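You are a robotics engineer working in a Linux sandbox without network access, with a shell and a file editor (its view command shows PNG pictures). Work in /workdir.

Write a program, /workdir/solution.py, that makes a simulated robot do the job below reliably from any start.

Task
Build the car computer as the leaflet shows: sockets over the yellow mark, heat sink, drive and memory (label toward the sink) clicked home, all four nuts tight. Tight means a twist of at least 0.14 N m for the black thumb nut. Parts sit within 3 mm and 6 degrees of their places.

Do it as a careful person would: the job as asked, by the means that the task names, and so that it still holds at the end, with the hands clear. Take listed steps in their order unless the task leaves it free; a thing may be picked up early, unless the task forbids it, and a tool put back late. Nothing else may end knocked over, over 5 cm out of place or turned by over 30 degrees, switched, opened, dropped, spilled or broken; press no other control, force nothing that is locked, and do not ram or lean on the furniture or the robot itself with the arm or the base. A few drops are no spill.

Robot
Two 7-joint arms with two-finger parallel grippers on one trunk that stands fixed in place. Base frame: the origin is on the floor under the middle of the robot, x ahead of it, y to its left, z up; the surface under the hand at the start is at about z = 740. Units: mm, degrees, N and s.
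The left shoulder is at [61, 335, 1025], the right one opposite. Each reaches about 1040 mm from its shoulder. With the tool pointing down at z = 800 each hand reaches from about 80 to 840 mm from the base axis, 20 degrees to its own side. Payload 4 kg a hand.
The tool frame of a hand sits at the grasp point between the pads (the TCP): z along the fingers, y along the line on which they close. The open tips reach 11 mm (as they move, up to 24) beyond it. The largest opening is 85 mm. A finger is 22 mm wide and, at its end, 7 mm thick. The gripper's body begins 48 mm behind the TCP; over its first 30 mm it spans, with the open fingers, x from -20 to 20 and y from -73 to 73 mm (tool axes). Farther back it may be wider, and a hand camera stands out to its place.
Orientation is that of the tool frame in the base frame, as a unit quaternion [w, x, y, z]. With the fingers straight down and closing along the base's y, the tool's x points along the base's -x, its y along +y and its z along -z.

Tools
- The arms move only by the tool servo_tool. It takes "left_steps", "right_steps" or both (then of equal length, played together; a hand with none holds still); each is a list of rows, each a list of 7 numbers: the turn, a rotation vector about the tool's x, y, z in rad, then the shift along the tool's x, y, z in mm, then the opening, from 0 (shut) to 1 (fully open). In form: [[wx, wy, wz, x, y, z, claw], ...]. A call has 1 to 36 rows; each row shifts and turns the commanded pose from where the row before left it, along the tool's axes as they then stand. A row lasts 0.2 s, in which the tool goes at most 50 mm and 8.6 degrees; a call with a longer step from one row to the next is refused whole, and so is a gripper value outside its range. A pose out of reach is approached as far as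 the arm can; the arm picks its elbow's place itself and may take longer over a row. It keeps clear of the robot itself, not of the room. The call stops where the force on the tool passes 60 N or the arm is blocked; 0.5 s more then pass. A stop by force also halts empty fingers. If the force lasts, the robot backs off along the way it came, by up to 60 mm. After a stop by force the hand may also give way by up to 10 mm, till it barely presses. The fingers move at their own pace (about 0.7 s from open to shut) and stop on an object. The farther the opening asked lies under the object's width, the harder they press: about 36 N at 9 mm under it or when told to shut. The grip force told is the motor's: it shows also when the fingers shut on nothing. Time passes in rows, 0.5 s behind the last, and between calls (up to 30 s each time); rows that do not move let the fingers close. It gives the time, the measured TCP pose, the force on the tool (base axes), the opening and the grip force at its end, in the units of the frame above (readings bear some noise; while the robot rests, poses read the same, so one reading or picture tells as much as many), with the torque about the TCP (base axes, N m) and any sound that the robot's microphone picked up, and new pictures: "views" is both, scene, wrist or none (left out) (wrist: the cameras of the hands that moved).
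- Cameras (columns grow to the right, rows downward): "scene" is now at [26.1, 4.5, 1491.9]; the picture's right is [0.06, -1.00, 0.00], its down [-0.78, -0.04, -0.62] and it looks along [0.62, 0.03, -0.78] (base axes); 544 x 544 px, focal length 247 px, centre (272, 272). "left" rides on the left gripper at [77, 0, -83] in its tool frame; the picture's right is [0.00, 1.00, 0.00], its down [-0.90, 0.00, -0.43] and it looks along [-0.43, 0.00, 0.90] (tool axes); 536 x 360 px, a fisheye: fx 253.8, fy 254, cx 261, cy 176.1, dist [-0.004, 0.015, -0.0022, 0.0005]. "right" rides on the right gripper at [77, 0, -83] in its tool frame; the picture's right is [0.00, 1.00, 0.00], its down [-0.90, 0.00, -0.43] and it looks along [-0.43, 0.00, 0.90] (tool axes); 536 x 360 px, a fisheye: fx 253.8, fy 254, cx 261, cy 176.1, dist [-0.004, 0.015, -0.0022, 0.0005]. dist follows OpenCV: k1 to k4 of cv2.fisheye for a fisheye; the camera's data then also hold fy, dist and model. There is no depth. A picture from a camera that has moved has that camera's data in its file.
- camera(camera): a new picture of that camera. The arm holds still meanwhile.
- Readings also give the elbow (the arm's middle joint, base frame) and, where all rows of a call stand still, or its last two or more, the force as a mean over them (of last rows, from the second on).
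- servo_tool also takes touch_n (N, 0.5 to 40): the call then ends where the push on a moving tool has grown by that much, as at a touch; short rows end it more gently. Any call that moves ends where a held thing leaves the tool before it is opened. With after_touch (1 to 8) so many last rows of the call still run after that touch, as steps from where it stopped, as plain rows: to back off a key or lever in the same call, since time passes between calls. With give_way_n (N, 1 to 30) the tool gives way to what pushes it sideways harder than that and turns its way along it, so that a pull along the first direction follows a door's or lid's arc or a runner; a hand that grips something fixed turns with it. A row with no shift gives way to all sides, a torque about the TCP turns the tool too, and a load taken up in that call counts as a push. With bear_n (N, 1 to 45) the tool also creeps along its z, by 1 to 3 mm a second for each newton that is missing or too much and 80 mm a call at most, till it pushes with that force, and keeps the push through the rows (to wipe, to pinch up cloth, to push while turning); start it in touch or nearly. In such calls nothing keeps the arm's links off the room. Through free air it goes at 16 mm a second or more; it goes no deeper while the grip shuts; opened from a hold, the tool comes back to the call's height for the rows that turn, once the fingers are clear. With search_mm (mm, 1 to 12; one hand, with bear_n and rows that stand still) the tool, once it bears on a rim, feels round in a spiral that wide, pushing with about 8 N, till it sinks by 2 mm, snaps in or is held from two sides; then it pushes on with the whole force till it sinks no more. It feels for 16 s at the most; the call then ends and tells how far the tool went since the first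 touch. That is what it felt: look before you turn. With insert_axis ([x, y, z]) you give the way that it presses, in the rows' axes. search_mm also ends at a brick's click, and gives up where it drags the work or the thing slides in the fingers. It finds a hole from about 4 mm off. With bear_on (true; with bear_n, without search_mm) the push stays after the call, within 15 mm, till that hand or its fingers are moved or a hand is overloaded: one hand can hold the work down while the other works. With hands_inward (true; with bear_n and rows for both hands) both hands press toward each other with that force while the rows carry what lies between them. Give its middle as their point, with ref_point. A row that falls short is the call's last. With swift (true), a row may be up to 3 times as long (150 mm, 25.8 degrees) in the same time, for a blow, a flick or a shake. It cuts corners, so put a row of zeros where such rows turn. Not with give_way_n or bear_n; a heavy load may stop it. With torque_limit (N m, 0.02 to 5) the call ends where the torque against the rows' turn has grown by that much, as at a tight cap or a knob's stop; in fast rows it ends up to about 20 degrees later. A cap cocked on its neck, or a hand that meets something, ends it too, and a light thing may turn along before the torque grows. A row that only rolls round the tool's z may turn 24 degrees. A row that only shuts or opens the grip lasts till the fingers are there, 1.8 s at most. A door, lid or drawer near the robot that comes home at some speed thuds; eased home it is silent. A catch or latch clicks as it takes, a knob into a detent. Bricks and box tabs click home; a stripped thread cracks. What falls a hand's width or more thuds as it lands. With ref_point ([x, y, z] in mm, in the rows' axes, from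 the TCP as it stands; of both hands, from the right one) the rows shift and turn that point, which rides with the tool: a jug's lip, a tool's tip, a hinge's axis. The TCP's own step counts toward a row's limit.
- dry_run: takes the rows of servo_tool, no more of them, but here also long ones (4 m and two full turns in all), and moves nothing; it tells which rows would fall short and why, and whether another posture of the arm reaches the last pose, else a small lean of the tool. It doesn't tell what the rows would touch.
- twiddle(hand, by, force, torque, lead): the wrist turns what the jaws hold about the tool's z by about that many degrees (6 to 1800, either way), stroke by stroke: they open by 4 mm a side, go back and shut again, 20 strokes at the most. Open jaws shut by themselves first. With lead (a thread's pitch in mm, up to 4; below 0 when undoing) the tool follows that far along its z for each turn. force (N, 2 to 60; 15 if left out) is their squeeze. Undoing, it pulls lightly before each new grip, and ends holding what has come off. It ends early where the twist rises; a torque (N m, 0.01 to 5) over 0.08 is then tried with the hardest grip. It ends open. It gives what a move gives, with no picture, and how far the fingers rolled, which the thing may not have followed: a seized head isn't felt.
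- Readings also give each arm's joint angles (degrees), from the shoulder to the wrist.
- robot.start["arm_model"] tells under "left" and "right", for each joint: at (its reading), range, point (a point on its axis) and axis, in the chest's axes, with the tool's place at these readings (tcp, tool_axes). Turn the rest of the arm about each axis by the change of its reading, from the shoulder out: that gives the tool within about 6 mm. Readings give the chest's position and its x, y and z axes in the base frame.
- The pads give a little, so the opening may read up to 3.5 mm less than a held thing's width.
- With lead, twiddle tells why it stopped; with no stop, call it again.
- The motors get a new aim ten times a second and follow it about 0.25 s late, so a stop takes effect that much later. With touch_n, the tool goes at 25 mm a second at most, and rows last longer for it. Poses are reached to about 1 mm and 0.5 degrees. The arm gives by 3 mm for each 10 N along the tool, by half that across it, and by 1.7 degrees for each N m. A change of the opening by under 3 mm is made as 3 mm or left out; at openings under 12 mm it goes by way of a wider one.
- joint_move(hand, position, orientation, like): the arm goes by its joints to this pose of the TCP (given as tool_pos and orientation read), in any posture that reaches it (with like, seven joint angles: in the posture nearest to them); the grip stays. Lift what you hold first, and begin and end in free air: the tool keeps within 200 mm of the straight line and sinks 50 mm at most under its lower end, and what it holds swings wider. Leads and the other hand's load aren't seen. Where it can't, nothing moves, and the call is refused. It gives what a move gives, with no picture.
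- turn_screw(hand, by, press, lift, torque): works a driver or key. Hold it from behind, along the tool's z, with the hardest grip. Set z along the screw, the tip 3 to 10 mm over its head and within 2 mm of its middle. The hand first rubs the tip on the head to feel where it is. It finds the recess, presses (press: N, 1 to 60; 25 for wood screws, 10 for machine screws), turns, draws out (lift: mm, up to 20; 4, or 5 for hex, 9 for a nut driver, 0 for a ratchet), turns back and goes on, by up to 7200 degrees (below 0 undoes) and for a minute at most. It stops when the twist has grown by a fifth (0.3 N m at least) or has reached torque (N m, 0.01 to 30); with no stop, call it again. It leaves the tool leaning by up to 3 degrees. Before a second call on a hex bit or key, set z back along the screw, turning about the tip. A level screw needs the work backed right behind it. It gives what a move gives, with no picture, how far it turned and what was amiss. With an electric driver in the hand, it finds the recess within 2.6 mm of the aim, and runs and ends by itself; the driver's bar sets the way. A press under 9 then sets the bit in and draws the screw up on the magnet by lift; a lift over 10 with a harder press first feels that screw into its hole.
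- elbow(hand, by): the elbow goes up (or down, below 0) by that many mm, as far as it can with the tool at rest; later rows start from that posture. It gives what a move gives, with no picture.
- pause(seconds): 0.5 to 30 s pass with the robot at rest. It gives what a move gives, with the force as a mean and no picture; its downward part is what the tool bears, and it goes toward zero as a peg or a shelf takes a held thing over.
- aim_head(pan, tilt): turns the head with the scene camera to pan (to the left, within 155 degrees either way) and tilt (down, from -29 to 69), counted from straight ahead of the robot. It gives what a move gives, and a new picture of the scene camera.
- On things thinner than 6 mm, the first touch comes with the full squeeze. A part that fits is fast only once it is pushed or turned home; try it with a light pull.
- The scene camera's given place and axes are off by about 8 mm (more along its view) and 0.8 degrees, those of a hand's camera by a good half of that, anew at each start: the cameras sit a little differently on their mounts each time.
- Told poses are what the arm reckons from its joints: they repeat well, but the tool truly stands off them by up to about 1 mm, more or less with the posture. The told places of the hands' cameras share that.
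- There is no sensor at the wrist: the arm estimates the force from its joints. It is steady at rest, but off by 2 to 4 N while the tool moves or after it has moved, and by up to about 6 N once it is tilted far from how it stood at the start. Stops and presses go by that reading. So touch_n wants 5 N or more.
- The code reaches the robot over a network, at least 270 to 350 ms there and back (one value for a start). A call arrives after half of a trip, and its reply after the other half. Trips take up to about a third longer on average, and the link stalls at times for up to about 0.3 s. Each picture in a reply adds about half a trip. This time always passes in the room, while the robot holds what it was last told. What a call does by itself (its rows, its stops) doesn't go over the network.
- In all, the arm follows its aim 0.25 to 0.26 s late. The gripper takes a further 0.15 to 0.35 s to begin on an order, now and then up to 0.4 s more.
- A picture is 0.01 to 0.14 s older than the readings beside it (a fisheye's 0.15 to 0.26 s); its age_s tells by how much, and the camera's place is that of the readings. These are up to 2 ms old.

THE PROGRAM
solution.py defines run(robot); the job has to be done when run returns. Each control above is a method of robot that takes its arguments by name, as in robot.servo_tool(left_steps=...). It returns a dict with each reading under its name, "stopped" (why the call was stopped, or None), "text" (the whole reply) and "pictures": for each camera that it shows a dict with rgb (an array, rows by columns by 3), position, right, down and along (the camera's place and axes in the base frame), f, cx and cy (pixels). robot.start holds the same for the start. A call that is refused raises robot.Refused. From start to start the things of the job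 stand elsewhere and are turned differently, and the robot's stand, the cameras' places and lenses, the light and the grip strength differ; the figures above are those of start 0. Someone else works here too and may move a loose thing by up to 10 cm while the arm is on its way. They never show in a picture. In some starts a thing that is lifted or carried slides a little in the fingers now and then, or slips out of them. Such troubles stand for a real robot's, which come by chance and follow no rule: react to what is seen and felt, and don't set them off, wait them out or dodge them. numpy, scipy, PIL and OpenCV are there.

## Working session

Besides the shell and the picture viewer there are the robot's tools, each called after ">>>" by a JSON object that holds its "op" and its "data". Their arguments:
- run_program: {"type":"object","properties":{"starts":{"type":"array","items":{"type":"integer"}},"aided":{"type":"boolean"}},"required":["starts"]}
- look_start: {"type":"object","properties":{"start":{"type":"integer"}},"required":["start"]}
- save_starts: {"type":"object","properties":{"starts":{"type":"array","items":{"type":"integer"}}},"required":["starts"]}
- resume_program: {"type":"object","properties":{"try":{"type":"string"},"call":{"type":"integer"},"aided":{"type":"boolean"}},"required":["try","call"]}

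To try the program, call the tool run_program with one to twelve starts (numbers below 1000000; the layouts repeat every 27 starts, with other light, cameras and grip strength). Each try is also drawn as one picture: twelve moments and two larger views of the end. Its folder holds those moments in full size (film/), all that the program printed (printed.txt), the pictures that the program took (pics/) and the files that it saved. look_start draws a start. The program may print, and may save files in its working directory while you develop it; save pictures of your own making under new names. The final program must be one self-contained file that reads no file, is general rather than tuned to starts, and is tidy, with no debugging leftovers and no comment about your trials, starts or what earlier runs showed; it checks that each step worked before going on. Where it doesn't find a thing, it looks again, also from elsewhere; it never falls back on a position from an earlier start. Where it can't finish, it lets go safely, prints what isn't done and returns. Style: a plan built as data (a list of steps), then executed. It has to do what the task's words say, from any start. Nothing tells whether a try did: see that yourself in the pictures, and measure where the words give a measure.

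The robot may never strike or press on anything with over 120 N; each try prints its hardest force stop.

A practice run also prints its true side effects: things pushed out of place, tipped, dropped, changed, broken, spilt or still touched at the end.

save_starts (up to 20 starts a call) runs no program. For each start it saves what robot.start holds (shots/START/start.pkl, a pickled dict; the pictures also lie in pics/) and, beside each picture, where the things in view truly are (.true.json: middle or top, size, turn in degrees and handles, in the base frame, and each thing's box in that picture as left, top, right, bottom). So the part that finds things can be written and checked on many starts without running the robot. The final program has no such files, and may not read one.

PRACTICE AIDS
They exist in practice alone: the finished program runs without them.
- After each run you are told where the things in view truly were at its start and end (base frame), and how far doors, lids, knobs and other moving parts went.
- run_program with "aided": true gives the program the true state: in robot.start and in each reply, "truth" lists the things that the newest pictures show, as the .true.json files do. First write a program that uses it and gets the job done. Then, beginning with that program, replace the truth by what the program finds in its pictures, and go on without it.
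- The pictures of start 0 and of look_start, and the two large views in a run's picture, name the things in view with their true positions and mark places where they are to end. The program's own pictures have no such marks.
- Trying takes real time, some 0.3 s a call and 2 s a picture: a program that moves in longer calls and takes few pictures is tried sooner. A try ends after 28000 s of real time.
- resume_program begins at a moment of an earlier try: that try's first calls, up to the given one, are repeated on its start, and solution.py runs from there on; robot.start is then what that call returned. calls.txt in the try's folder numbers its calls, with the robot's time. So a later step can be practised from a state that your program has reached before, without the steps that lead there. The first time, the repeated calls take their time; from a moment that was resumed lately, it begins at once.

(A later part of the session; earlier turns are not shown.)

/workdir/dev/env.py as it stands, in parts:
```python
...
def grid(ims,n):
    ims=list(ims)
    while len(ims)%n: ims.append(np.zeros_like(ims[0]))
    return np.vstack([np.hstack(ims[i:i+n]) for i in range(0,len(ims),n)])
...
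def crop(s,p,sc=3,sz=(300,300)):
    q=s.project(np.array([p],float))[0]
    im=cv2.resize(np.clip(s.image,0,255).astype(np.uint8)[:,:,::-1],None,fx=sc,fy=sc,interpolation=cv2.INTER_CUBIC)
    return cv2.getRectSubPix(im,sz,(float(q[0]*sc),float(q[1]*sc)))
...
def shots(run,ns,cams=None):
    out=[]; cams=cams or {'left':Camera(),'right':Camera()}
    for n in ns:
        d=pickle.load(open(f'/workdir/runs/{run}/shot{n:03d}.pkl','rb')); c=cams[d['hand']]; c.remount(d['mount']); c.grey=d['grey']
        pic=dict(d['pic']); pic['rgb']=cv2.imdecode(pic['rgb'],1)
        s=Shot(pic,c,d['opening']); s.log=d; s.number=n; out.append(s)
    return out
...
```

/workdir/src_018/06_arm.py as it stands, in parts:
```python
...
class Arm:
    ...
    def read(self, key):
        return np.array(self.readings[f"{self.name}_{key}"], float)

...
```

>>> {"op": "run_program", "data": {"starts": [1,3,20,23,5,24,0,16,12], "aided": true}}

```text
start 1: the program ran to its end; ended at 1671 s after 519 calls; force stops 0; side effects: none; picture: runs/018_start1/film.png
truly, at the start (base frame, mm): computer base plate middle [678.0, -69.0, 789.0], turned 28.0 degrees; main board middle [791.0, 138.0, 771.0], turned -90.0 degrees; top plate with fan middle [790.0, -262.0, 771.0], turned -90.0 degrees; brass spacer middle [530.0, -161.0, 762.0], turned -26.0 degrees; brass spacer middle [660.0, -394.0, 762.0], turned -157.0 degrees; brass spacer middle [517.0, -268.0, 762.0], turned 159.0 degrees; brass spacer middle [700.0, -392.0, 762.0], turned 10.0 degrees; blue heat sink middle [627.0, 126.0, 765.0], turned 154.0 degrees; blue memory card middle [686.0, 183.0, 768.0], turned -90.0 degrees; red flash drive middle [626.0, 183.0, 771.0], turned -90.0 degrees; black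 thumb nut middle [544.0, -261.0, 747.0], turned -89.0 degrees; black thumb nut middle [544.0, -216.0, 747.0], turned 103.0 degrees; black thumb nut middle [617.0, -430.0, 747.0], turned -104.0 degrees; black thumb nut middle [586.0, -352.0, 759.0], turned 138.0 degrees
truly, at the end (base frame, mm): computer base plate middle [652.0, 6.0, 789.0], turned -88.0 degrees; main board middle [652.0, 5.0, 777.0], turned -88.0 degrees; top plate with fan middle [652.0, 6.0, 823.0], turned -88.0 degrees; brass spacer middle [606.0, 58.0, 792.0], turned -117.0 degrees; brass spacer middle [610.0, -49.0, 792.0], turned -172.0 degrees; brass spacer middle [698.0, -46.0, 792.0], turned 87.0 degrees; blue memory card middle [692.0, 7.0, 786.0], turned -88.0 degrees; red flash drive middle [654.0, -28.0, 789.0], turned -88.0 degrees; black thumb nut middle [610.0, -50.0, 825.0], turned -136.0 degrees; black thumb nut middle [606.0, 58.0, 825.0], turned 79.0 degrees; black thumb nut middle [694.0, 61.0, 825.0], turned -77.0 degrees; black thumb nut middle [698.0, -46.0, 825.0], turned 131.0 degrees; green work shorts middle [682.0, 381.0, 773.0], its own corners (two of the hem, then the upper outer ends) [[672.0, 335.0, 741.0], [801.0, 344.0, 741.0], [800.0, 448.0, 745.0], [652.0, 474.0, 742.0]], the middle of its top edge [758.0, 401.0, 741.0], 18% lying open
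The computer is built.

start 3: the program ran to its end; ended at 1745 s after 516 calls; force stops 0; side effects: none; picture: runs/018_start3/film.png
truly, at the start (base frame, mm): computer base plate middle [588.0, 22.0, 789.0], turned -90.0 degrees; main board middle [672.0, 222.0, 771.0], turned -90.0 degrees; top plate with fan middle [673.0, -178.0, 771.0], turned -90.0 degrees; brass spacer middle [510.0, -130.0, 774.0], turned 116.0 degrees; brass spacer middle [431.0, -29.0, 762.0], turned -175.0 degrees; brass spacer middle [440.0, 32.0, 746.0], turned -88.0 degrees; brass spacer middle [435.0, -87.0, 762.0], turned -145.0 degrees; blue heat sink middle [502.0, 334.0, 761.0], turned -135.0 degrees; blue memory card middle [568.0, 267.0, 768.0], turned -90.0 degrees; red flash drive middle [508.0, 267.0, 771.0], turned -90.0 degrees; black thumb nut middle [570.0, -296.0, 747.0], turned -33.0 degrees; black thumb nut middle [433.0, -191.0, 747.0], turned 140.0 degrees; black thumb nut middle [501.0, -298.0, 747.0], turned -121.0 degrees; black thumb nut middle [450.0, -322.0, 747.0], turned -29.0 degrees; grey work board middle [608.0, 22.0, 753.0], turned -90.0 degrees; computer leaflet middle [874.0, 28.0, 873.0], turned -92.0 degrees
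truly, at the end (base frame, mm): computer base plate middle [587.0, 22.0, 789.0], turned -90.0 degrees; main board middle [586.0, 22.0, 777.0], turned -90.0 degrees; top plate with fan middle [588.0, 22.0, 823.0], turned -90.0 degrees; brass spacer middle [543.0, 76.0, 792.0], turned 128.0 degrees; brass spacer middle [632.0, -33.0, 792.0], turned -129.0 degrees; brass spacer middle [544.0, -32.0, 792.0], turned -173.0 degrees; brass spacer middle [631.0, 75.0, 792.0], turned -176.0 degrees; blue heat sink middle [587.0, 38.0, 785.0], turned 180.0 degrees; blue memory card middle [627.0, 21.0, 786.0], turned -90.0 degrees; red flash drive middle [587.0, -11.0, 789.0], turned -90.0 degrees; black thumb nut middle [544.0, 76.0, 825.0], turned -108.0 degrees; black thumb nut middle [632.0, 76.0, 825.0], turned 114.0 degrees; black thumb nut middle [543.0, -32.0, 825.0], turned 155.0 degrees; black thumb nut middle [631.0, -32.0, 825.0], turned -27.0 degrees; green work shorts middle [582.0, 481.0, 773.0], its own corners (two of the hem, then the upper outer ends) [[572.0, 435.0, 741.0], [701.0, 444.0, 741.0], [700.0, 548.0, 745.0], [552.0, 574.0, 742.0]], the middle of its top edge [658.0, 501.0, 741.0], 18% lying open
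main board: the main board slipped out of the fingers
The computer is built.

start 20: the program ran to its end; ended at 1800 s after 574 calls; force stops 0; side effects: none; picture: runs/018_start20/film.png
truly, at the start (base frame, mm): computer base plate middle [459.0, 31.0, 786.0], turned -83.0 degrees; main board middle [672.0, 222.0, 771.0], turned -90.0 degrees; top plate with fan middle [673.0, -178.0, 771.0], turned -90.0 degrees; brass spacer middle [596.0, -83.0, 774.0], turned -73.0 degrees; brass spacer middle [507.0, -156.0, 774.0], turned 180.0 degrees; brass spacer middle [491.0, -123.0, 774.0], turned 102.0 degrees; brass spacer middle [561.0, -270.0, 774.0], turned 29.0 degrees; blue heat sink middle [433.0, 203.0, 753.0], turned -46.0 degrees; blue memory card middle [568.0, 267.0, 768.0], turned -90.0 degrees; red flash drive middle [508.0, 267.0, 771.0], turned -90.0 degrees; black thumb nut middle [538.0, -112.0, 759.0], turned -10.0 degrees; black thumb nut middle [435.0, -142.0, 747.0], turned -164.0 degrees; black thumb nut middle [466.0, -294.0, 751.0], turned 144.0 degrees; black thumb nut middle [481.0, -325.0, 747.0], turned 138.0 degrees; grey work board middle [608.0, 22.0, 753.0], turned -90.0 degrees
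truly, at the end (base frame, mm): computer base plate middle [516.0, 24.0, 789.0], turned -81.0 degrees; main board middle [515.0, 24.0, 777.0], turned -81.0 degrees; top plate with fan middle [517.0, 24.0, 823.0], turned -81.0 degrees; brass spacer middle [569.0, -22.0, 792.0], turned -77.0 degrees; brass spacer middle [481.0, -35.0, 792.0], turned 64.0 degrees; red flash drive middle [521.0, -9.0, 789.0], turned -82.0 degrees; black thumb nut middle [568.0, -22.0, 825.0], turned -33.0 degrees; black thumb nut middle [551.0, 84.0, 825.0], turned 179.0 degrees; black thumb nut middle [481.0, -36.0, 825.0], turned -75.0 degrees; black thumb nut middle [464.0, 71.0, 825.0], turned -167.0 degrees; green work shorts middle [582.0, 481.0, 773.0], its own corners (two of the hem, then the upper outer ends) [[572.0, 435.0, 741.0], [701.0, 444.0, 741.0], [700.0, 549.0, 745.0], [552.0, 574.0, 742.0]], the middle of its top edge [658.0, 501.0, 741.0], 18% lying open
heat sink: the heat sink is no longer where it was seen
The computer is built.

start 23: the program ran to its end; ended at 1814 s after 567 calls; force stops 0; side effects: none; picture: runs/018_start23/film.png
truly, at the start (base frame, mm): computer base plate middle [688.0, -78.0, 789.0], turned -90.0 degrees; main board middle [772.0, 122.0, 771.0], turned -90.0 degrees; top plate with fan middle [773.0, -278.0, 771.0], turned -90.0 degrees; brass spacer middle [645.0, -185.0, 774.0], turned 35.0 degrees; brass spacer middle [545.0, -253.0, 762.0], turned -35.0 degrees; brass spacer middle [663.0, -252.0, 774.0], turned 115.0 degrees; brass spacer middle [604.0, -268.0, 774.0], turned 126.0 degrees; blue heat sink middle [670.0, 41.0, 765.0], turned 89.0 degrees; blue memory card middle [668.0, 167.0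, 768.0], turned -90.0 degrees; red flash drive middle [608.0, 167.0, 771.0], turned -90.0 degrees; black thumb nut middle [535.0, -109.0, 747.0], turned -13.0 degrees; black thumb nut middle [533.0, -157.0, 747.0], turned -79.0 degrees; black thumb nut middle [583.0, -320.0, 759.0], turned -2.0 degrees; black thumb nut middle [535.0, -416.0, 747.0], turned -180.0 degrees; grey work board middle [708.0, -78.0, 753.0], turned -90.0 degrees; green work shorts middle [682.0, 381.0, 773.0], its own corners (two of the hem, then the upper outer ends) [[672.0, 336.0, 741.0], [801.0, 344.0, 741.0], [800.0, 449.0, 745.0], [652.0, 474.0, 742.0]], the middle of its top edge [758.0, 401.0, 741.0], 18% lying open
truly, at the end (base frame, mm): computer base plate middle [490.0, 6.0, 777.0], turned -90.0 degrees; main board middle [490.0, 5.0, 765.0], turned -90.0 degrees; top plate with fan middle [491.0, 6.0, 811.0], turned -90.0 degrees; brass spacer middle [447.0, -49.0, 780.0], turned 55.0 degrees; brass spacer middle [535.0, -48.0, 780.0], turned -174.0 degrees; blue memory card middle [531.0, 5.0, 774.0], turned -90.0 degrees; red flash drive middle [491.0, -28.0, 777.0], turned -90.0 degrees; black thumb nut middle [535.0, -48.0, 813.0], turned -35.0 degrees; black thumb nut middle [447.0, -49.0, 813.0], turned -162.0 degrees; black thumb nut middle [446.0, 59.0, 813.0], turned 13.0 degrees; black thumb nut middle [534.0, 60.0, 813.0], turned -158.0 degrees; green work shorts middle [682.0, 381.0, 773.0], its own corners (two of the hem, then the upper outer ends) [[672.0, 336.0, 741.0], [801.0, 344.0, 741.0], [800.0, 449.0, 745.0], [652.0, 474.0, 742.0]], the middle of its top edge [758.0, 401.0, 741.0], 18% lying open
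nut 1: the thumb nut would not go in
The computer is built.

start 5: the program ran to its end; ended at 1783 s after 560 calls; force stops 0; side effects: none; picture: runs/018_start5/film.png
truly, at the start (base frame, mm): computer base plate middle [588.0, 22.0, 789.0], turned -90.0 degrees; main board middle [672.0, 222.0, 771.0], turned -90.0 degrees; top plate with fan middle [673.0, -178.0, 771.0], turned -90.0 degrees; brass spacer middle [460.0, -130.0, 762.0], turned 179.0 degrees; brass spacer middle [476.0, -59.0, 774.0], turned -43.0 degrees; brass spacer middle [501.0, -190.0, 774.0], turned -55.0 degrees; brass spacer middle [452.0, -182.0, 762.0], turned -10.0 degrees; blue heat sink middle [593.0, 347.0, 759.0], turned -128.0 degrees; blue memory card middle [568.0, 267.0, 768.0], turned -90.0 degrees; red flash drive middle [508.0, 267.0, 771.0], turned -90.0 degrees; black thumb nut middle [431.0, -84.0, 747.0], turned 58.0 degrees; black thumb nut middle [430.0, 28.0, 747.0], turned -94.0 degrees; black thumb nut middle [530.0, -297.0, 747.0], turned -2.0 degrees; black thumb nut middle [433.0, -261.0, 747.0], turned 137.0 degrees; grey work board middle [608.0, 22.0, 753.0], turned -90.0 degrees
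truly, at the end (base frame, mm): computer base plate middle [589.0, 22.0, 789.0], turned -90.0 degrees; main board middle [588.0, 22.0, 777.0], turned -90.0 degrees; top plate with fan middle [589.0, 22.0, 823.0], turned -91.0 degrees; brass spacer middle [633.0, -32.0, 792.0], turned -6.0 degrees; brass spacer middle [545.0, -31.0, 792.0], turned 6.0 degrees; red flash drive middle [589.0, -11.0, 789.0], turned -90.0 degrees; black thumb nut middle [633.0, 76.0, 825.0], turned 43.0 degrees; black thumb nut middle [544.0, -32.0, 825.0], turned 16.0 degrees; black thumb nut middle [632.0, -32.0, 825.0], turned -103.0 degrees; black thumb nut middle [545.0, 76.0, 825.0], turned 133.0 degrees; green work shorts middle [582.0, 481.0, 773.0], its own corners (two of the hem, then the upper outer ends) [[572.0, 435.0, 741.0], [701.0, 444.0, 741.0], [700.0, 549.0, 745.0], [552.0, 574.0, 742.0]], the middle of its top edge [658.0, 501.0, 741.0], 18% lying open
nut 4: the thumb nut slipped out of the fingers
The computer is built.

start 24: the program ran to its end; ended at 398 s after 214 calls; force stops 0; side effects: none; picture: runs/018_start24/film.png
truly, at the start (base frame, mm): computer base plate middle [588.0, 22.0, 789.0], turned -90.0 degrees; main board middle [672.0, 222.0, 771.0], turned -90.0 degrees; top plate with fan middle [673.0, -178.0, 771.0], turned -90.0 degrees; brass spacer middle [428.0, 3.0, 762.0], turned 96.0 degrees; brass spacer middle [558.0, -122.0, 774.0], turned -114.0 degrees; brass spacer middle [559.0, -152.0, 774.0], turned -119.0 degrees; brass spacer middle [462.0, -175.0, 762.0], turned -114.0 degrees; blue heat sink middle [428.0, 257.0, 753.0], turned -45.0 degrees; blue memory card middle [568.0, 267.0, 768.0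], turned -90.0 degrees; red flash drive middle [508.0, 267.0, 771.0], turned -90.0 degrees; black thumb nut middle [575.0, -275.0, 759.0], turned 79.0 degrees; black thumb nut middle [471.0, 13.0, 759.0], turned -167.0 degrees; black thumb nut middle [519.0, -290.0, 747.0], turned 163.0 degrees; black thumb nut middle [447.0, -290.0, 747.0], turned 14.0 degrees; grey work board middle [608.0, 22.0, 753.0], turned -90.0 degrees
truly, at the end (base frame, mm): computer base plate middle [588.0, 22.0, 789.0], turned -90.0 degrees; main board middle [588.0, 21.0, 777.0], turned -90.0 degrees; top plate with fan middle [673.0, -178.0, 771.0], turned -90.0 degrees; brass spacer middle [428.0, 3.0, 762.0], turned 96.0 degrees; brass spacer middle [558.0, -122.0, 774.0], turned -114.0 degrees; brass spacer middle [559.0, -152.0, 774.0], turned -119.0 degrees; brass spacer middle [462.0, -175.0, 762.0], turned -114.0 degrees; blue heat sink middle [589.0, 37.0, 785.0], turned 0.0 degrees; blue memory card middle [629.0, 22.0, 786.0], turned -90.0 degrees; red flash drive middle [589.0, -12.0, 789.0], turned -90.0 degrees; black thumb nut middle [575.0, -275.0, 759.0], turned 79.0 degrees; black thumb nut middle [471.0, 13.0, 759.0], turned -167.0 degrees; black thumb nut middle [519.0, -290.0, 747.0], turned 163.0 degrees; black thumb nut middle [447.0, -290.0, 747.0], turned 14.0 degrees; green work shorts middle [582.0, 481.0, 773.0], its own corners (two of the hem, then the upper outer ends) [[572.0, 435.0, 741.0], [701.0, 444.0, 741.0], [700.0, 548.0, 745.0], [552.0, 574.0, 742.0]], the middle of its top edge [658.0, 501.0, 741.0], 18% lying open
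drive: dropped on purpose
The computer is built.

start 0: the program ran to its end; ended at 1720 s after 893 calls; force stops 0; side effects: none; picture: runs/018_start0/film.png
truly, at the start (base frame, mm): computer base plate middle [638.0, 22.0, 789.0], turned -90.0 degrees; main board middle [722.0, 222.0, 771.0], turned -90.0 degrees; top plate with fan middle [723.0, -178.0, 771.0], turned -90.0 degrees; brass spacer middle [546.0, -3.0, 774.0], turned -9.0 degrees; brass spacer middle [478.0, -151.0, 762.0], turned 70.0 degrees; brass spacer middle [505.0, -139.0, 762.0], turned 175.0 degrees; brass spacer middle [625.0, -260.0, 774.0], turned 30.0 degrees; blue heat sink middle [606.0, 346.0, 753.0], turned -87.0 degrees; blue memory card middle [618.0, 267.0, 768.0], turned -90.0 degrees; red flash drive middle [558.0, 267.0, 771.0], turned -90.0 degrees; black thumb nut middle [505.0, -37.0, 747.0], turned 61.0 degrees; black thumb nut middle [523.0, -185.0, 759.0], turned -51.0 degrees; black thumb nut middle [575.0, -252.0, 759.0], turned 32.0 degrees; black thumb nut middle [527.0, -272.0, 759.0], turned 21.0 degrees; grey work board middle [658.0, 22.0, 753.0], turned -90.0 degrees
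truly, at the end (base frame, mm): computer base plate middle [639.0, 22.0, 789.0], turned -90.0 degrees; main board middle [639.0, 22.0, 777.0], turned -90.0 degrees; top plate with fan middle [723.0, -178.0, 771.0], turned -90.0 degrees; brass spacer middle [546.0, -3.0, 774.0], turned -9.0 degrees; brass spacer middle [478.0, -151.0, 762.0], turned 70.0 degrees; brass spacer middle [505.0, -139.0, 762.0], turned 175.0 degrees; brass spacer middle [625.0, -260.0, 774.0], turned 30.0 degrees; blue heat sink middle [639.0, 38.0, 785.0], turned 0.0 degrees; blue memory card middle [722.0, 21.0, 754.0], turned 90.0 degrees; red flash drive middle [639.0, -11.0, 789.0], turned -90.0 degrees; black thumb nut middle [505.0, -37.0, 747.0], turned 61.0 degrees; black thumb nut middle [523.0, -185.0, 759.0], turned -51.0 degrees; black thumb nut middle [575.0, -252.0, 759.0], turned 32.0 degrees; black thumb nut middle [527.0, -272.0, 759.0], turned 21.0 degrees; green work shorts middle [632.0, 481.0, 773.0], its own corners (two of the hem, then the upper outer ends) [[622.0, 435.0, 741.0], [751.0, 444.0, 741.0], [750.0, 549.0, 745.0], [602.0, 574.0, 742.0]], the middle of its top edge [708.0, 501.0, 741.0], 18% lying open
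memory: dropped on purpose
memory: the memory card did not click
memory: no loose memory card is to be seen
memory: the fingers did not close on the memory card as they should
memory: the memory card is no longer where it was seen
memory: the fingers did not close on the memory card as they should
Not done: memory

start 16: the program ran to its end; ended at 1797 s after 890 calls; force stops 0; side effects: none; picture: runs/018_start16/film.png
truly, at the start (base frame, mm): computer base plate middle [596.0, 12.0, 789.0], turned -90.0 degrees; main board middle [679.0, 212.0, 771.0], turned -90.0 degrees; top plate with fan middle [682.0, -188.0, 771.0], turned -90.0 degrees; brass spacer middle [449.0, -42.0, 762.0], turned -31.0 degrees; brass spacer middle [540.0, -151.0, 774.0], turned 28.0 degrees; brass spacer middle [488.0, -54.0, 774.0], turned -93.0 degrees; brass spacer middle [552.0, -113.0, 774.0], turned 164.0 degrees; blue heat sink middle [421.0, 227.0, 753.0], turned 121.0 degrees; blue memory card middle [574.0, 257.0, 768.0], turned -90.0 degrees; red flash drive middle [514.0, 256.0, 771.0], turned -90.0 degrees; black thumb nut middle [569.0, -210.0, 759.0], turned 91.0 degrees; black thumb nut middle [448.0, -187.0, 747.0], turned 45.0 degrees; black thumb nut middle [517.0, -208.0, 759.0], turned -90.0 degrees; black thumb nut middle [447.0, -298.0, 747.0], turned 15.0 degrees; grey work board middle [616.0, 12.0, 753.0], turned -90.0 degrees; green work shorts middle [582.0, 481.0, 773.0], its own corners (two of the hem, then the upper outer ends) [[572.0, 435.0, 741.0], [701.0, 444.0, 741.0], [700.0, 548.0, 745.0], [552.0, 574.0, 742.0]], the middle of its top edge [658.0, 501.0, 741.0], 18% lying open
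truly, at the end (base frame, mm): computer base plate middle [595.0, 13.0, 789.0], turned -90.0 degrees; main board middle [595.0, 13.0, 777.0], turned -90.0 degrees; top plate with fan middle [682.0, -188.0, 771.0], turned -90.0 degrees; brass spacer middle [449.0, -42.0, 762.0], turned -31.0 degrees; brass spacer middle [540.0, -151.0, 774.0], turned 28.0 degrees; brass spacer middle [488.0, -54.0, 774.0], turned -93.0 degrees; brass spacer middle [552.0, -113.0, 774.0], turned 164.0 degrees; blue heat sink middle [595.0, 29.0, 785.0], turned -180.0 degrees; blue memory card middle [547.0, 114.0, 757.0], turned -153.0 degrees; red flash drive middle [595.0, -20.0, 789.0], turned 90.0 degrees; black thumb nut middle [569.0, -211.0, 759.0], turned 91.0 degrees; black thumb nut middle [448.0, -187.0, 747.0], turned 45.0 degrees; black thumb nut middle [517.0, -208.0, 759.0], turned -90.0 degrees; black thumb nut middle [447.0, -298.0, 747.0], turned 15.0 degrees; green work shorts middle [582.0, 481.0, 773.0], its own corners (two of the hem, then the upper outer ends) [[572.0, 435.0, 741.0], [701.0, 444.0, 741.0], [700.0, 548.0, 745.0], [552.0, 574.0, 742.0]], the middle of its top edge [658.0, 501.0, 741.0], 18% lying open
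memory: dropped on purpose
memory: no grasp leads from the memory card to its place
memory: no loose memory card is to be seen
memory: the memory card could not be taken
memory: the fingers did not close on the memory card as they should
memory: no grasp leads from the memory card to its place
Not done: memory

start 12: the program ran to its end; ended at 1494 s after 685 calls; force stops 0; side effects: none; picture: runs/018_start12/film.png
truly, at the start (base frame, mm): computer base plate middle [638.0, 22.0, 789.0], turned -90.0 degrees; main board middle [722.0, 222.0, 771.0], turned -90.0 degrees; top plate with fan middle [723.0, -178.0, 771.0], turned -90.0 degrees; brass spacer middle [605.0, -130.0, 774.0], turned -136.0 degrees; brass spacer middle [530.0, -58.0, 774.0], turned 28.0 degrees; brass spacer middle [498.0, -136.0, 762.0], turned 170.0 degrees; brass spacer middle [640.0, -305.0, 762.0], turned 80.0 degrees; blue heat sink middle [575.0, 142.0, 765.0], turned -24.0 degrees; blue memory card middle [618.0, 267.0, 768.0], turned -90.0 degrees; red flash drive middle [558.0, 267.0, 771.0], turned -90.0 degrees; black thumb nut middle [497.0, -58.0, 747.0], turned -174.0 degrees; black thumb nut middle [493.0, 11.0, 747.0], turned -56.0 degrees; black thumb nut middle [570.0, -302.0, 747.0], turned -31.0 degrees; black thumb nut middle [523.0, -254.0, 759.0], turned 123.0 degrees; grey work board middle [658.0, 22.0, 753.0], turned -90.0 degrees
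truly, at the end (base frame, mm): computer base plate middle [638.0, 22.0, 789.0], turned -90.0 degrees; main board middle [638.0, 23.0, 777.0], turned -90.0 degrees; top plate with fan middle [639.0, 23.0, 824.0], turned -90.0 degrees; brass spacer middle [594.0, 77.0, 792.0], turned -125.0 degrees; brass spacer middle [682.0, 76.0, 792.0], turned -5.0 degrees; brass spacer middle [594.0, -32.0, 792.0], turned -133.0 degrees; brass spacer middle [682.0, -31.0, 792.0], turned 156.0 degrees; blue memory card middle [679.0, 23.0, 787.0], turned -90.0 degrees; red flash drive middle [639.0, -10.0, 789.0], turned -90.0 degrees; black thumb nut middle [563.0, 39.0, 760.0], turned -174.0 degrees; black thumb nut middle [676.0, 170.0, 759.0], turned 55.0 degrees; black thumb nut middle [682.0, 76.0, 825.0], turned 66.0 degrees; black thumb nut middle [523.0, -254.0, 759.0], turned 123.0 degrees; green work shorts middle [632.0, 481.0, 773.0], its own corners (two of the hem, then the upper outer ends) [[622.0, 435.0, 741.0], [751.0, 444.0, 741.0], [750.0, 549.0, 745.0], [602.0, 574.0, 742.0]], the middle of its top edge [708.0, 501.0, 741.0], 18% lying open
main board: dropped on purpose
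spacer 1: dropped on purpose
spacer 1: dropped on purpose
top plate: dropped on purpose
nut 1: dropped on purpose
nut 1: dropped on purpose
The computer is built.
```

```bash
cd /workdir; rm -rf src_018; cp -r src src_018; ls -la --time-style=full-iso runs/018_start*/log.txt | cut -c30-; sed -n '/begin memory/,$p' runs/018_start0/log.txt | grep -vE '   [lr] (servo|joint)|^\[[0-9|]+\]        |swing|route' | cut -c1-200 | head -60
```

```text
6 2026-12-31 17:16:28.204392206 +0000 runs/018_start0/log.txt
2 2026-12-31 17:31:37.164425428 +0000 runs/018_start1/log.txt
9 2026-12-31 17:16:29.972392271 +0000 runs/018_start12/log.txt
2 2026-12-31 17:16:41.040392675 +0000 runs/018_start16/log.txt
1 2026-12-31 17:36:30.592436153 +0000 runs/018_start20/log.txt
5 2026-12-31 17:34:59.646155671 +0000 runs/018_start23/log.txt
6 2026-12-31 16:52:42.400340094 +0000 runs/018_start24/log.txt
3 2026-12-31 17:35:28.945125305 +0000 runs/018_start3/log.txt
4 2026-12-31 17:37:44.484438853 +0000 runs/018_start5/log.txt
[154|279] === begin memory
[160|287]  refresh #43,44 cpu 1.2 memory card(619.5,267.4,751.7 y0.7 t0.8) m1.38 vs[2,0,-1 y-90.0 T0] | loose {'he': 0, 'sp': 4, 'th': 4}
[160|287]  PICK left memory card cost 22 (619.5,267.4,751.7 y0.7 t0.8) -> (680.3,22.4,769.1 y0.3 t0.0) lean 1,0 grasp [ 0.   0.  42.3]
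[162|294]  measure #45 memory card True share 0.23 moved [-0. -0. -0.] 0.1deg -> (619.5,267.4,751.7 y0.9 t0.8)  vs[2,0,-1 y-90.0 T0]
[169|305]  DROPPED memory card [621.  267.7 865.9]
[169|305] !! memory: dropped on purpose
[169|305]  recover
[175|313]  measure #46,47 main board True share 0.80 moved [ 0.2 -0.3 -0.1] 0.2deg -> (640.5,21.9,768.0 y0.3 t0.2)  vs[2,-0,-2 y-90.0 T0]
[175|313]  height_in #46,47 memory card None share 0.47  vs[77,-243,25 y-89.0 T109]
[184|331]  height_in #46,47,48,49,50 memory card None share 0.33  vs[77,-243,25 y-89.0 T109]
[199|360]  refresh #51,52,53,54,55 cpu 6.3 memory card(619.3,265.3,761.2 y-179.3 t107.0) m1.30 vs[2,0,-2 y-89.0 T109] | loose {'he': 0, 'sp': 4, 'th': 4}
[199|360]  PICK left memory card cost 111 (619.3,265.3,761.2 y-179.3 t107.0) -> (450.1,36.9,741.9 y-48.4 t90.0) lean 18,1 grasp [15.9 -0.  11.3]
[205|378]  measure #56 memory card True share 0.64 moved [ 0.2 -0.1  0.6] 0.9deg -> (619.5,265.2,761.8 y-178.5 t106.8)  vs[2,-0,-2 y-89.0 T109]
[214|396]  hold #57 share 0.51 change [ 1.5 -0.2  0.1] [-0.5  0.   0.3] total [ 0.  -0.2  0.6] [-0.5  0.   0.3]  vs[1,-1,-1 y149.0 T91]
[226|413]  refresh #58,59 cpu 4.6 memory card(469.3,67.9,741.1 y163.8 t90.1) m1.18 vs[5,4,-1 y150.0 T90] | loose {'he': 0, 'sp': 4, 'th': 4}
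[226|413]  PICK right memory card cost 97 (469.3,67.9,741.1 y163.8 t90.1) -> (459.2,140.5,741.9 y161.6 t90.0) lean 1,1 grasp [15.9 -0.  11.3]
[229|425]  measure #60 memory card True share 0.65 moved [-2.   0.3  0.1] 0.1deg -> (467.3,68.2,741.2 y161.3 t90.1)  vs[3,4,-1 y150.0 T90]
[236|436]  hold #61 share 0.69 change [-0.6 -0.  -0.1] [0.  0.1 0. ] total [-0.6 -0.   0.8] [0.  0.1 0. ]  vs[1,5,-1 y180.0 T90]
[248|455]  refresh #62,63 cpu 3.0 memory card(461.4,141.1,740.8 y-177.6 t90.0) m1.19 vs[2,5,-1 y-180.0 T90] | loose {'he': 0, 'sp': 4, 'th': 4}
[248|455]  PICK left memory card cost 96 (461.4,141.1,740.8 y-177.6 t90.0) -> (619.4,267.2,753.0 y-0.1 t0.0) lean 62,28 grasp [16.4 -0.  31.8]
[250|464]  measure #64 memory card True share 0.64 moved [-0.4  1.1  0. ] 0.0deg -> (461.1,142.2,740.8 y-179.9 t90.0)  vs[1,6,-1 y-180.0 T90]
[259|481]  hold #65 share 0.54 change [-0.1 -0.1 -0.6] [-0.2 -0.1 -0.1] total [-0.6 -0.1 -0.8] [-0.2 -0.1 -0.1]  vs[0,-0,-7 y90.0 T180]
[259|481]  measure #65 work board True share 1.00 moved [ 3.3 -0.9 -0.1] 0.2deg -> (662.3,21.3,751.9 y0.1 t0.1)  vs[4,-1,-1 y-90.0 T0]
[261|484]  hold #66 share 0.94 change [-0.9 -0.   0. ] [ 0.   1.1 -0. ] total [-1.4 -0.1 -0.8] [-0.2  1.1 -0.2]  vs[0,0,-7 y90.0 T180]
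[261|484]  measure #66 work board True share 0.88 moved [ 0.4  0.  -0.1] 0.1deg -> (662.7,21.3,751.7 y0.0 t0.1)  vs[5,-1,-1 y-90.0 T0]
[262|486]  home [639.8 266.3 785.3]
[274|502]  refresh #67,68 cpu 2.8 memory card(623.9,266.3,752.1 y-1.3 t0.3) m1.15 vs[2,0,-7 y90.0 T180] | loose {'he': 0, 'sp': 4, 'th': 4}
[274|502]  PICK left memory card cost 22 (623.9,266.3,752.1 y-1.3 t0.3) -> (680.5,22.1,769.1 y0.3 t0.0) lean 0,0 grasp [ 0.   0.  42.3]
[276|510]  measure #69 memory card True share 0.37 moved [ 0.7 -0.  -0. ] 0.0deg -> (624.6,266.3,752.1 y-1.3 t0.3)  vs[3,0,-7 y90.0 T180]
[282|520]  hold #70 share 0.37 change [0. 0. 0.] [0. 0. 0.] total [ 0.   0.2 -0.2] [0. 0. 0.]  vs[1,-0,-6 y90.0 T180]
[282|520]  measure #70 main board True share 0.77 moved [-0.1  0.  -0.1] 0.2deg -> (640.4,21.9,767.9 y0.4 t0.1)  vs[2,-0,-2 y-90.0 T0]
[284|523]  hold #71 share 0.77 change [0. 0. 0.] [0. 0. 0.] total [ 0.   0.2 -0.2] [0. 0. 0.]  vs[1,-0,-6 y90.0 T180]
[284|523]  measure #71 main board True share 0.82 moved [ 0.1 -0.   0.2] 0.1deg -> (640.5,21.9,768.1 y0.5 t0.0)  vs[2,-0,-2 y-90.0 T0]
[285|524]  home [680.5  22.1 811.6]
[300|556] !! memory: the memory card did not click
[300|556]  recover
[308|568]  measure #72,73 main board True share 0.76 moved [ 0.9 -0.6  0. ] 0.2deg -> (641.4,21.4,768.1 y0.3 t0.2)  vs[2,0,-2 y-90.0 T0]
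[308|568]  height_in #72,73 memory card None share 0.38  vs[-41,1,30 y90.0 T90]
[317|586]  height_in #72,73,74,75,76 memory card None share 0.23  vs[-41,1,30 y90.0 T90]
[323|597]  refresh #77,78 cpu 5.4 | loose {'he': 0, 'sp': 4, 'th': 4}
[332|620]  refresh #77,78,79,80,81 cpu 8.7 | loose {'he': 0, 'sp': 4, 'th': 5}
[369|673] stock #82-93 cpu 12 cloth 0
[375|694]  refresh #94,95 cpu 5.6 | loose {'he': 0, 'sp': 4, 'th': 4}
[384|717]  refresh #94,95,96,97,98 cpu 6.5 | loose {'he': 0, 'sp': 4, 'th': 4}
[422|770] stock #99-110 cpu 12 cloth 2
[429|794]  refresh #111,112 cpu 4.8 | loose {'he': 0, 'sp': 4, 'th': 4}
[438|817]  refresh #111,112,113,114,115 cpu 6.6 | loose {'he': 0, 'sp': 4, 'th': 4}
[475|866] stock #116-127 cpu 15 cloth 0
[482|892]  refresh #128,129 cpu 5.0 | loose {'he': 0, 'sp': 4, 'th': 4}
[491|915]  refresh #128,129,130,131,132 cpu 6.2 | loose {'he': 0, 'sp': 4, 'th': 4}
[528|966] stock #133-144 cpu 12 cloth 5
[535|989]  refresh #145,146 cpu 7.1 | loose {'he': 0, 'sp': 4, 'th': 4}
[544|1014]  refresh #145,146,147,148,149 cpu 8.0 | loose {'he': 0, 'sp': 4, 'th': 4}
[581|1068] stock #150-161 cpu 16 cloth 4
[588|1095]  refresh #162,163 cpu 7.6 | loose {'he': 0, 'sp': 4, 'th': 4}
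[597|1121]  refresh #162,163,164,165,166 cpu 10.5 | loose {'he': 0, 'sp': 4, 'th': 4}
[634|1175] stock #167-178 cpu 14 cloth 3
[634|1175] !! memory: no loose memory card is to be seen
[634|1175]  recover
[641|1200]  measure #179,180 main board True share 0.69 moved [-0.3  0.2 -0.3] 0.1deg -> (641.1,21.6,767.9 y0.2 t0.2)  vs[2,1,-2 y-90.0 T0]
```

```bash
cd /workdir; cat > /tmp/v.py <<'EOF'
exec(open('/workdir/dev/env.py').read())
ims=[]
for run,ns in (('018_start0',[43,53,58,59,62,63,67,94]),('018_start16',[56,57,58,59])):
  for s in shots(run,ns):
    c=s.log['truth']['blue memory card'][0]['centre']; ims.append(crop(s,c,3,(320,280)))
cv2.imwrite('/workdir/v/a.png',grid(ims,4))
EOF
python3 /tmp/v.py; sed -n '/begin memory/,$p' runs/018_start16/log.txt | grep -E 'refresh|PICK|!!|stock|memory card\(' | cut -c1-170 | head -40; grep heard runs/018_start16/log.txt | cut -c1-140
```

```text
[159|300]  refresh #43,44 cpu 0.7 memory card(573.4,255.7,747.6 y0.3 t0.4) m1.33 vs[-1,-1,-5 y-90.0 T0] | loose {'he': 0, 'sp': 4, 'th': 4}
[159|300]  PICK left memory card cost 15 (573.4,255.7,747.6 y0.3 t0.4) -> (636.7,10.2,768.7 y-0.4 t0.0) lean 0,0 grasp [ 0.   0.  42.3]
[169|319] !! memory: dropped on purpose
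[199|376]  refresh #51,52,53,54,55 cpu 8.4 | loose {'he': 0, 'sp': 4, 'th': 4}
[236|432] stock #56-67 cpu 16 cloth 4
[236|432]        memory card(657.5,32.1,752.0 y179.6 t0.2) m0.67 vs[110,-81,10 y-151.0 T83]
[243|459]  refresh #68,69 cpu 5.3 memory card(638.3,-25.1,768.8 y142.5 t90.0) m0.93 vs[105,-138,12 y-151.0 T83] | loose {'he': 0, 'sp': 4, 'th': 4}
[252|483]  refresh #68,69,70,71,72 cpu 8.6 | loose {'he': 0, 'sp': 5, 'th': 4}
[259|505]  refresh #73,74 cpu 4.0 | loose {'he': 0, 'sp': 5, 'th': 4}
[268|528]  refresh #73,74,75,76,77 cpu 8.6 | loose {'he': 0, 'sp': 5, 'th': 4}
[306|586] stock #78-89 cpu 14 cloth 0
[306|586]        memory card(657.1,7.1,752.3 y180.0 t0.1) m0.69 vs[109,-106,10 y-151.0 T83]
[313|612]  refresh #90,91 cpu 4.8 memory card(638.5,-33.3,768.8 y77.7 t90.0) m0.84 vs[105,-146,12 y-151.0 T83] | loose {'he': 0, 'sp': 4, 'th': 4}
[322|635]  refresh #90,91,92,93,94 cpu 7.6 | loose {'he': 0, 'sp': 4, 'th': 4}
[329|656]  refresh #95,96 cpu 4.7 memory card(639.0,-31.4,768.8 y56.0 t90.0) m0.82 vs[106,-144,12 y-151.0 T83] | loose {'he': 0, 'sp': 4, 'th': 4}
[329|656] !! memory: no grasp leads from the memory card to its place
[352|705]  refresh #102,103 cpu 4.8 | loose {'he': 0, 'sp': 4, 'th': 4}
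[361|728]  refresh #102,103,104,105,106 cpu 7.9 | loose {'he': 0, 'sp': 4, 'th': 4}
[399|785] stock #107-118 cpu 13 cloth 0
[399|785] !! memory: no loose memory card is to be seen
[452|875] stock #124-135 cpu 13 cloth 0
[452|875]        memory card(538.7,-194.5,754.3 y-172.0 t90.0) m0.59 vs[-10,-323,-3 y-151.0 T83]
[458|897]  refresh #136,137 cpu 3.0 | loose {'he': 0, 'sp': 4, 'th': 4}
[467|919]  refresh #136,137,138,139,140 cpu 11.4 | loose {'he': 0, 'sp': 4, 'th': 4}
[505|980] stock #141-152 cpu 13 cloth 0
[505|980]        memory card(540.2,-194.8,754.5 y-173.0 t90.0) m0.58 vs[-8,-323,-3 y-151.0 T83]
[511|1001]  refresh #153,154 cpu 3.9 | loose {'he': 0, 'sp': 4, 'th': 4}
[520|1024]  refresh #153,154,155,156,157 cpu 9.2 | loose {'he': 0, 'sp': 4, 'th': 4}
[558|1082] stock #158-169 cpu 16 cloth 0
[558|1082]        memory card(540.6,-228.2,754.0 y-166.8 t90.0) m0.58 vs[-9,-326,-3 y-151.0 T83]
[564|1106]  refresh #170,171 cpu 3.5 | loose {'he': 0, 'sp': 4, 'th': 4}
[573|1128]  refresh #170,171,172,173,174 cpu 11.9 | loose {'he': 0, 'sp': 4, 'th': 4}
[611|1189] stock #175-186 cpu 17 cloth 0
[611|1189]        memory card(540.1,-197.0,761.2 y-93.4 t104.0) m0.58 vs[-8,-324,0 y-151.0 T83]
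[617|1215]  refresh #187,188 cpu 4.6 | loose {'he': 0, 'sp': 4, 'th': 5}
[626|1238]  refresh #187,188,189,190,191 cpu 10.7 | loose {'he': 0, 'sp': 4, 'th': 5}
[664|1298] stock #192-203 cpu 16 cloth 0
[664|1298]        memory card(539.2,-194.6,754.3 y151.1 t90.0) m0.62 vs[-9,-323,-3 y-151.0 T83]
[670|1323]  refresh #204,205 cpu 3.8 | loose {'he': 0, 'sp': 4, 'th': 4}
[679|1345]  refresh #204,205,206,207,208 cpu 9.5 | loose {'he': 0, 'sp': 4, 'th': 4}
[129|246]   l servo 5 bear_n=28 [596.   26.6 800.4] j[ -6.  61. -26.] l0 e1266 F [-8.3  5.7 26. ] w40.1  heard: snap
[151|286]   l servo 5 bear_n=28 [597.1 -22.7 814.1] j[13. 67. 50.] l0 e1247 F [-6.5  3.8 27.3] w7.9  heard: snap
[168|318]   l servo 1 [608.9 119.4 900.1] j[16. 45. 59.] l15 e1354 F [ 0.2 -2.7  0.3] w10.8  heard: thud
```

View /workdir/v/a.png

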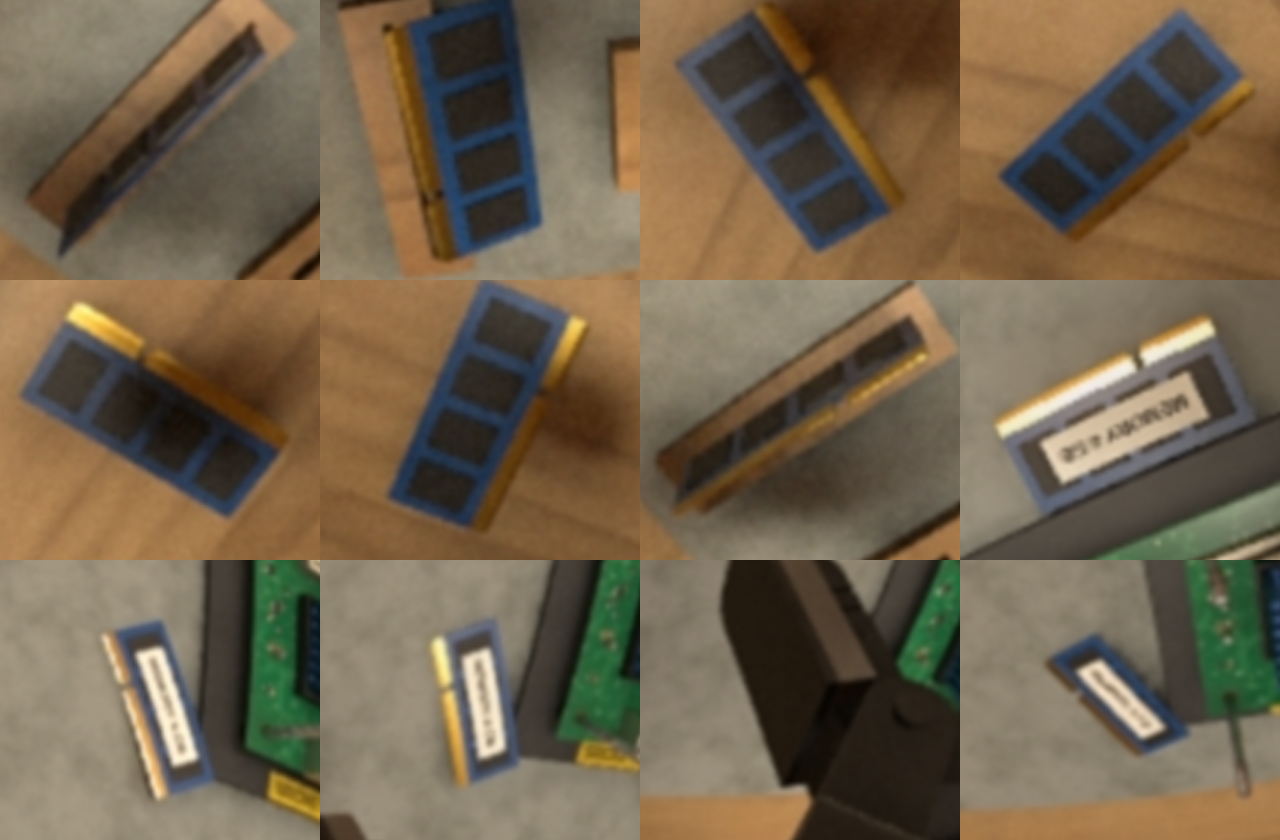

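```bash
cd /workdir; grep -B5 -A12 'no longer where' runs/018_start20/log.txt | grep -vE '   [lr] (servo|joint)' | cut -c1-190; echo; grep -B26 -A3 'would not go in' runs/018_start23/log.txt | cut -c1-210; echo; for n in 3 5; do grep -B4 'slipped' runs/018_start$n/log.txt | cut -c1-190;  sed -n '/slipped/,$p' runs/018_start$n/log.txt | grep -m3 -E 'refresh|PICK' | cut -c1-190; done
```

```text
[135|254]  refresh #36,37 cpu 1.9 heat sink(431.5,202.9,738.9 y43.1 t1.2) m1.34 vs[-1,-0,-1 y-46.0 T0] | loose {'he': 1, 'sp': 4, 'th': 4}
[135|254]  route final=True cpu 0.0
[135|254]  PICK left heat sink cost 12 (431.5,202.9,738.9 y-46.9 t1.2) -> (513.8,38.6,771.6 y-80.3 t0.0) lean 1,0 grasp [ 0.   0.  30.6]
[137|258]  measure #38 heat sink False share 0.00 moved [0. 0. 0.] 0.0deg -> (431.5,202.9,738.9 y-46.9 t1.2)  vs[63,-38,-1 y-50.0 T0]
[137|258] !! heat sink: the heat sink is no longer where it was seen
[137|258]  recover
[145|272]  measure #39,40 main board True share 0.76 moved [0.4 0.1 0.6] 0.3deg -> (516.8,22.9,769.2 y9.6 t0.3)  vs[-1,-0,-0 y-80.0 T0]
[145|272]  height_in #39,40 heat sink None share 0.38  vs[145,-202,32 y-50.0 T0]
[154|290]  height_in #39,40,41,42,43 heat sink None share 0.32  vs[145,-202,32 y-50.0 T0]
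[160|301]  refresh #44,45 cpu 2.2 heat sink(367.9,241.4,739.1 y39.6 t0.6) m1.27 vs[-1,1,-1 y-50.0 T0] | loose {'he': 1, 'sp': 4, 'th': 4}
[169|322]  refresh #44,45,46,47,48 cpu 4.7 heat sink(368.2,240.7,739.3 y39.5 t1.6) m1.25 vs[-1,0,-1 y-50.0 T0] | loose {'he': 1, 'sp': 4, 'th': 4}
[175|338]  refresh #49,50 cpu 1.7 heat sink(367.7,240.6,739.4 y39.5 t1.1) m1.42 vs[-1,-0,-1 y-50.0 T0] | loose {'he': 1, 'sp': 4, 'th': 4}
[175|338]  route final=True cpu 0.0
[175|338]  PICK left heat sink cost 21 (367.7,240.6,739.4 y39.5 t1.1) -> (514.2,38.7,772.1 y99.6 t0.0) lean 12,12 grasp [-0.  -3.  32.3]

[355|675]   r servo 22 [531.   57.6 876.7] j[ 20.  71. -11.] l0 e1289 F [-0.9 -0.8  1.6] w21.6 
[356|675]  hold #89 share 0.55 change [-0.1  0.2  1.2] [ 0.1 -0.  -0. ] total [-0.1 -0.3  1.4] [ 0.1 -0.  -0. ]  vs[1,0,1 y-130.0 T0]
[356|675]  measure #89 top plate True share 0.72 moved [-0.5 -0.2  0.2] 0.6deg -> (486.9,3.6,803.2 y0.3 t0.1)  vs[-0,-0,-4 y-89.0 T0]
[357|677]   r servo 4 [530.7  57.5 844.7] j[ 20.  66. -12.] l0 e1280 F [-0.8  0.1  1.4] w21.6 
[358|677]  hold #90 share 0.47 change [ 0.2 -0.2 -0.7] [-0.3  0.   0. ] total [ 0.1 -0.4  0.6] [-0.2  0.   0. ]  vs[1,1,1 y-130.0 T1]
[358|677]  measure #90 top plate True share 0.49 moved [ 1.1 -0.1 -0.1] 0.1deg -> (488.1,3.6,803.1 y0.4 t0.0)  vs[1,-0,-4 y-89.0 T0]
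[359|679]   r servo 1 [531.8  57.7 842.3] j[ 20.  67. -12.] l0 e1275 F [-1.6 -0.9  0.7] w21.6 
[359|679]  home [531.5  57.5 830.7]
[360|682]   r servo 7 touch_n=9 [531.4  57.8 838.5] j[ 22.  66. -12.] l0 e1273 F [-0.7 -1.5  2. ] w21.6 stopped in row 7 (right hand): TOUCH; the commanded pose now lies on the row's line, as far along as the t
[361|684]   r servo 5 touch_n=9 [531.4  57.8 838.5] j[ 22.  66. -12.] l0 e1273 F [-0.8 -1.5  1.7] w21.6 stopped in row 5 (right hand): TOUCH; the commanded pose now lies on the row's line, as far along as the t
[362|686]   r servo 5 bear_n=10 [531.4  57.8 838.5] j[ 22.  66. -12.] l0 e1274 F [-3.1 -3.8 10. ] w21.6 
[363|691]   r servo 5 bear_n=10 search_mm=3 [530.6  56.6 838.3] j[ 21.  64. -12.] l1 e1279 F [-1.5 -1.2  1.9] w21.6 stopped in row 5 (right hand): it sank and bears again, or is held from two sides; the command
[363|691]      TEXT [ 27.9  53.2 -24.4  66.2  21.4  63.9 -12.2] ["right joints allow a turn about the tool's z of: [200.0, -210.0]", 'the right tool went since the first touch: [-1.1, -1.2, 0.0]']
[364|693]   r servo 4 [531.5  58.2 877.3] j[ 20.  71. -11.] l0 e1288 F [-2.1  0.1  0.5] w21.6 
[365|693]  hold #91 share 0.66 change [-0.1  0.3  0.7] [ 0.3 -0.  -0. ] total [ 0.  -0.1  1.4] [ 0.1 -0.   0. ]  vs[1,0,1 y-127.0 T3]
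[365|693]  measure #91 top plate True share 0.59 moved [1.5 1.5 0.2] 0.4deg -> (489.6,5.1,803.3 y-0.1 t0.1)  vs[1,0,-4 y-90.0 T0]
[366|696]   r servo 4 [533.7  58.4 843.8] j[ 21.  66. -12.] l0 e1277 F [-0.7 -1.1  1.6] w21.6 
[367|696]  hold #92 share 0.32 change [ 0.1 -0.3 -0.7] [-0.4  0.   0. ] total [ 0.1 -0.4  0.7] [-0.3  0.   0. ]  vs[0,1,0 y-128.0 T3]
[367|696]  measure #92 top plate True share 0.39 moved [ 0.8 -0.8  0.1] 0.9deg -> (490.4,4.3,803.4 y0.8 t0.0)  vs[1,-1,-4 y-90.0 T0]
[368|697]   r servo 1 [534.   58.2 842. ] j[ 21.  67. -11.] l0 e1274 F [-0.8 -1.2  0.6] w21.6 
[368|697]  home [533.5  58.7 830.9]
[369|700]   r servo 7 touch_n=9 [534.   58.8 838.2] j[ 21.  66. -11.] l0 e1272 F [ 0.  -1.   2.5] w21.6 stopped in row 7 (right hand): TOUCH; the commanded pose now lies on the row's line, as far along as the t
[370|702]   r servo 4 touch_n=9 [534.   58.8 838.2] j[ 21.  66. -11.] l0 e1272 F [ 0.  -1.1  2.7] w21.6 stopped in row 4 (right hand): TOUCH; the commanded pose now lies on the row's line, as far along as the t
[371|704]   r servo 5 bear_n=10 [534.   58.8 838.2] j[ 21.  66. -11.] l0 e1272 F [-2.  -3.1 10. ] w21.6 
[372|710]   r servo 5 bear_n=10 search_mm=3 [531.3  57.5 838. ] j[ 21.  64. -12.] l1 e1280 F [-1.8 -0.4  2.6] w21.1 stopped in row 5 (right hand): it sank and bears again, or is held from two sides; the command
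[372|710]      TEXT [ 28.7  52.9 -23.2  66.2  20.8  63.5 -12.3] ["right joints allow a turn about the tool's z of: [200.0, -210.0]", 'the right tool went since the first touch: [-2.8, -1.1, -0.1]']
[372|710] !! nut 1: the thumb nut would not go in
[372|710]  recover
[373|716]   r servo 24 [ 535.7 -416.3  788. ] j[12. 41. -9.] l0 e1334 F [-1.2  0.8  1.3] w21.1 
[374|717]   r servo 1 [ 535.6 -416.3  777.7] j[12. 40. -9.] l0 e1329 F [-1.4 -0.6  1.8] w21.1 

[91|186]   l servo 1 [672.4 237.2 804.2] j[-2. 61. -7.] l0 e1266 F [-0.4  0.1 -0.1] w58.4 
[92|188]   l servo 5 touch_n=11 [672.2 237.3 786.3] j[-2. 59. -7.] l0 e1258 F [0.4 1.  0.8] w58.4 
[93|190]   l servo 1 [672.1 237.3 786.8] j[-2. 59. -7.] l0 e1258 F [0.  0.6 0.8] w45.8 
[94|192]   l servo 4 [672.2 237.4 800.7] j[-2. 61. -7.] l0 e1265 F [ 0.6  0.5 -2.9] w45.8 
[94|194] !! main board: the main board slipped out of the fingers
[124|251]  refresh #34,35,36,37,38 cpu 7.3 main board(670.6,222.4,763.2 y-0.1 t1.0) m1.26 vs[-1,-1,-0 y-90.0 T0] | loose {'he': 1, 'sp': 4, 'th': 4}
[124|251]  PICK left main board cost 4 (670.6,222.4,763.2 y-0.1 t1.0) -> (587.5,21.5,769.3 y-0.0 t0.0) lean 1,0 grasp [ 0. 16. 23.]
[151|307]  refresh #44,45 cpu 2.0 heat sink(501.1,329.6,748.9 y44.8 t19.0) m1.25 vs[-1,-0,0 y-135.0 T20] | loose {'he': 1, 'sp': 4, 'th': 4}
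[430|1350]   r servo 4 touch_n=11 [444.5  15.5 763.7] j[ -9.  58. 115.] l45 e1187 F [ 2.4 -1.8  4.4] w32.4 stopped in row 4 (right hand): TOUCH; the commanded pose now lies on the row's line
[431|1351]   r servo 1 touch_n=11 [444.4  15.2 763.9] j[ -8.  59. 114.] l45 e1186 F [ 2.3 -1.9  6.4] w32.4 
[432|1353]   r servo 1 [444.9  15.6 764.2] j[ -8.  58. 114.] l45 e1186 F [3.1 0.1 4.2] w21.2 
[433|1354]   r servo 4 [444.2  16.  776.1] j[ -9.  60. 114.] l45 e1194 F [ 3.6  0.8 -1.5] w21.2 
[433|1357] !! nut 4: the thumb nut slipped out of the fingers
[464|1419]  refresh #109,110,111,112,113 cpu 2.6 | loose {'he': 0, 'sp': 0, 'th': 0}
[508|1486]  refresh #126,127 cpu 0.7 thumb nut(296.4,218.7,750.3 y-51.9 t89.7) m1.25 vs[0,-1,-1 y-53.0 T90] | loose {'he': 0, 'sp': 0, 'th': 1}
[508|1486]  PICK right thumb nut cost 93 (296.4,218.7,750.3 y-51.9 t89.7) -> (438.5,141.5,740.0 y90.0 t0.0) lean 45,45 grasp [ 0.  16.4 26.4]
```

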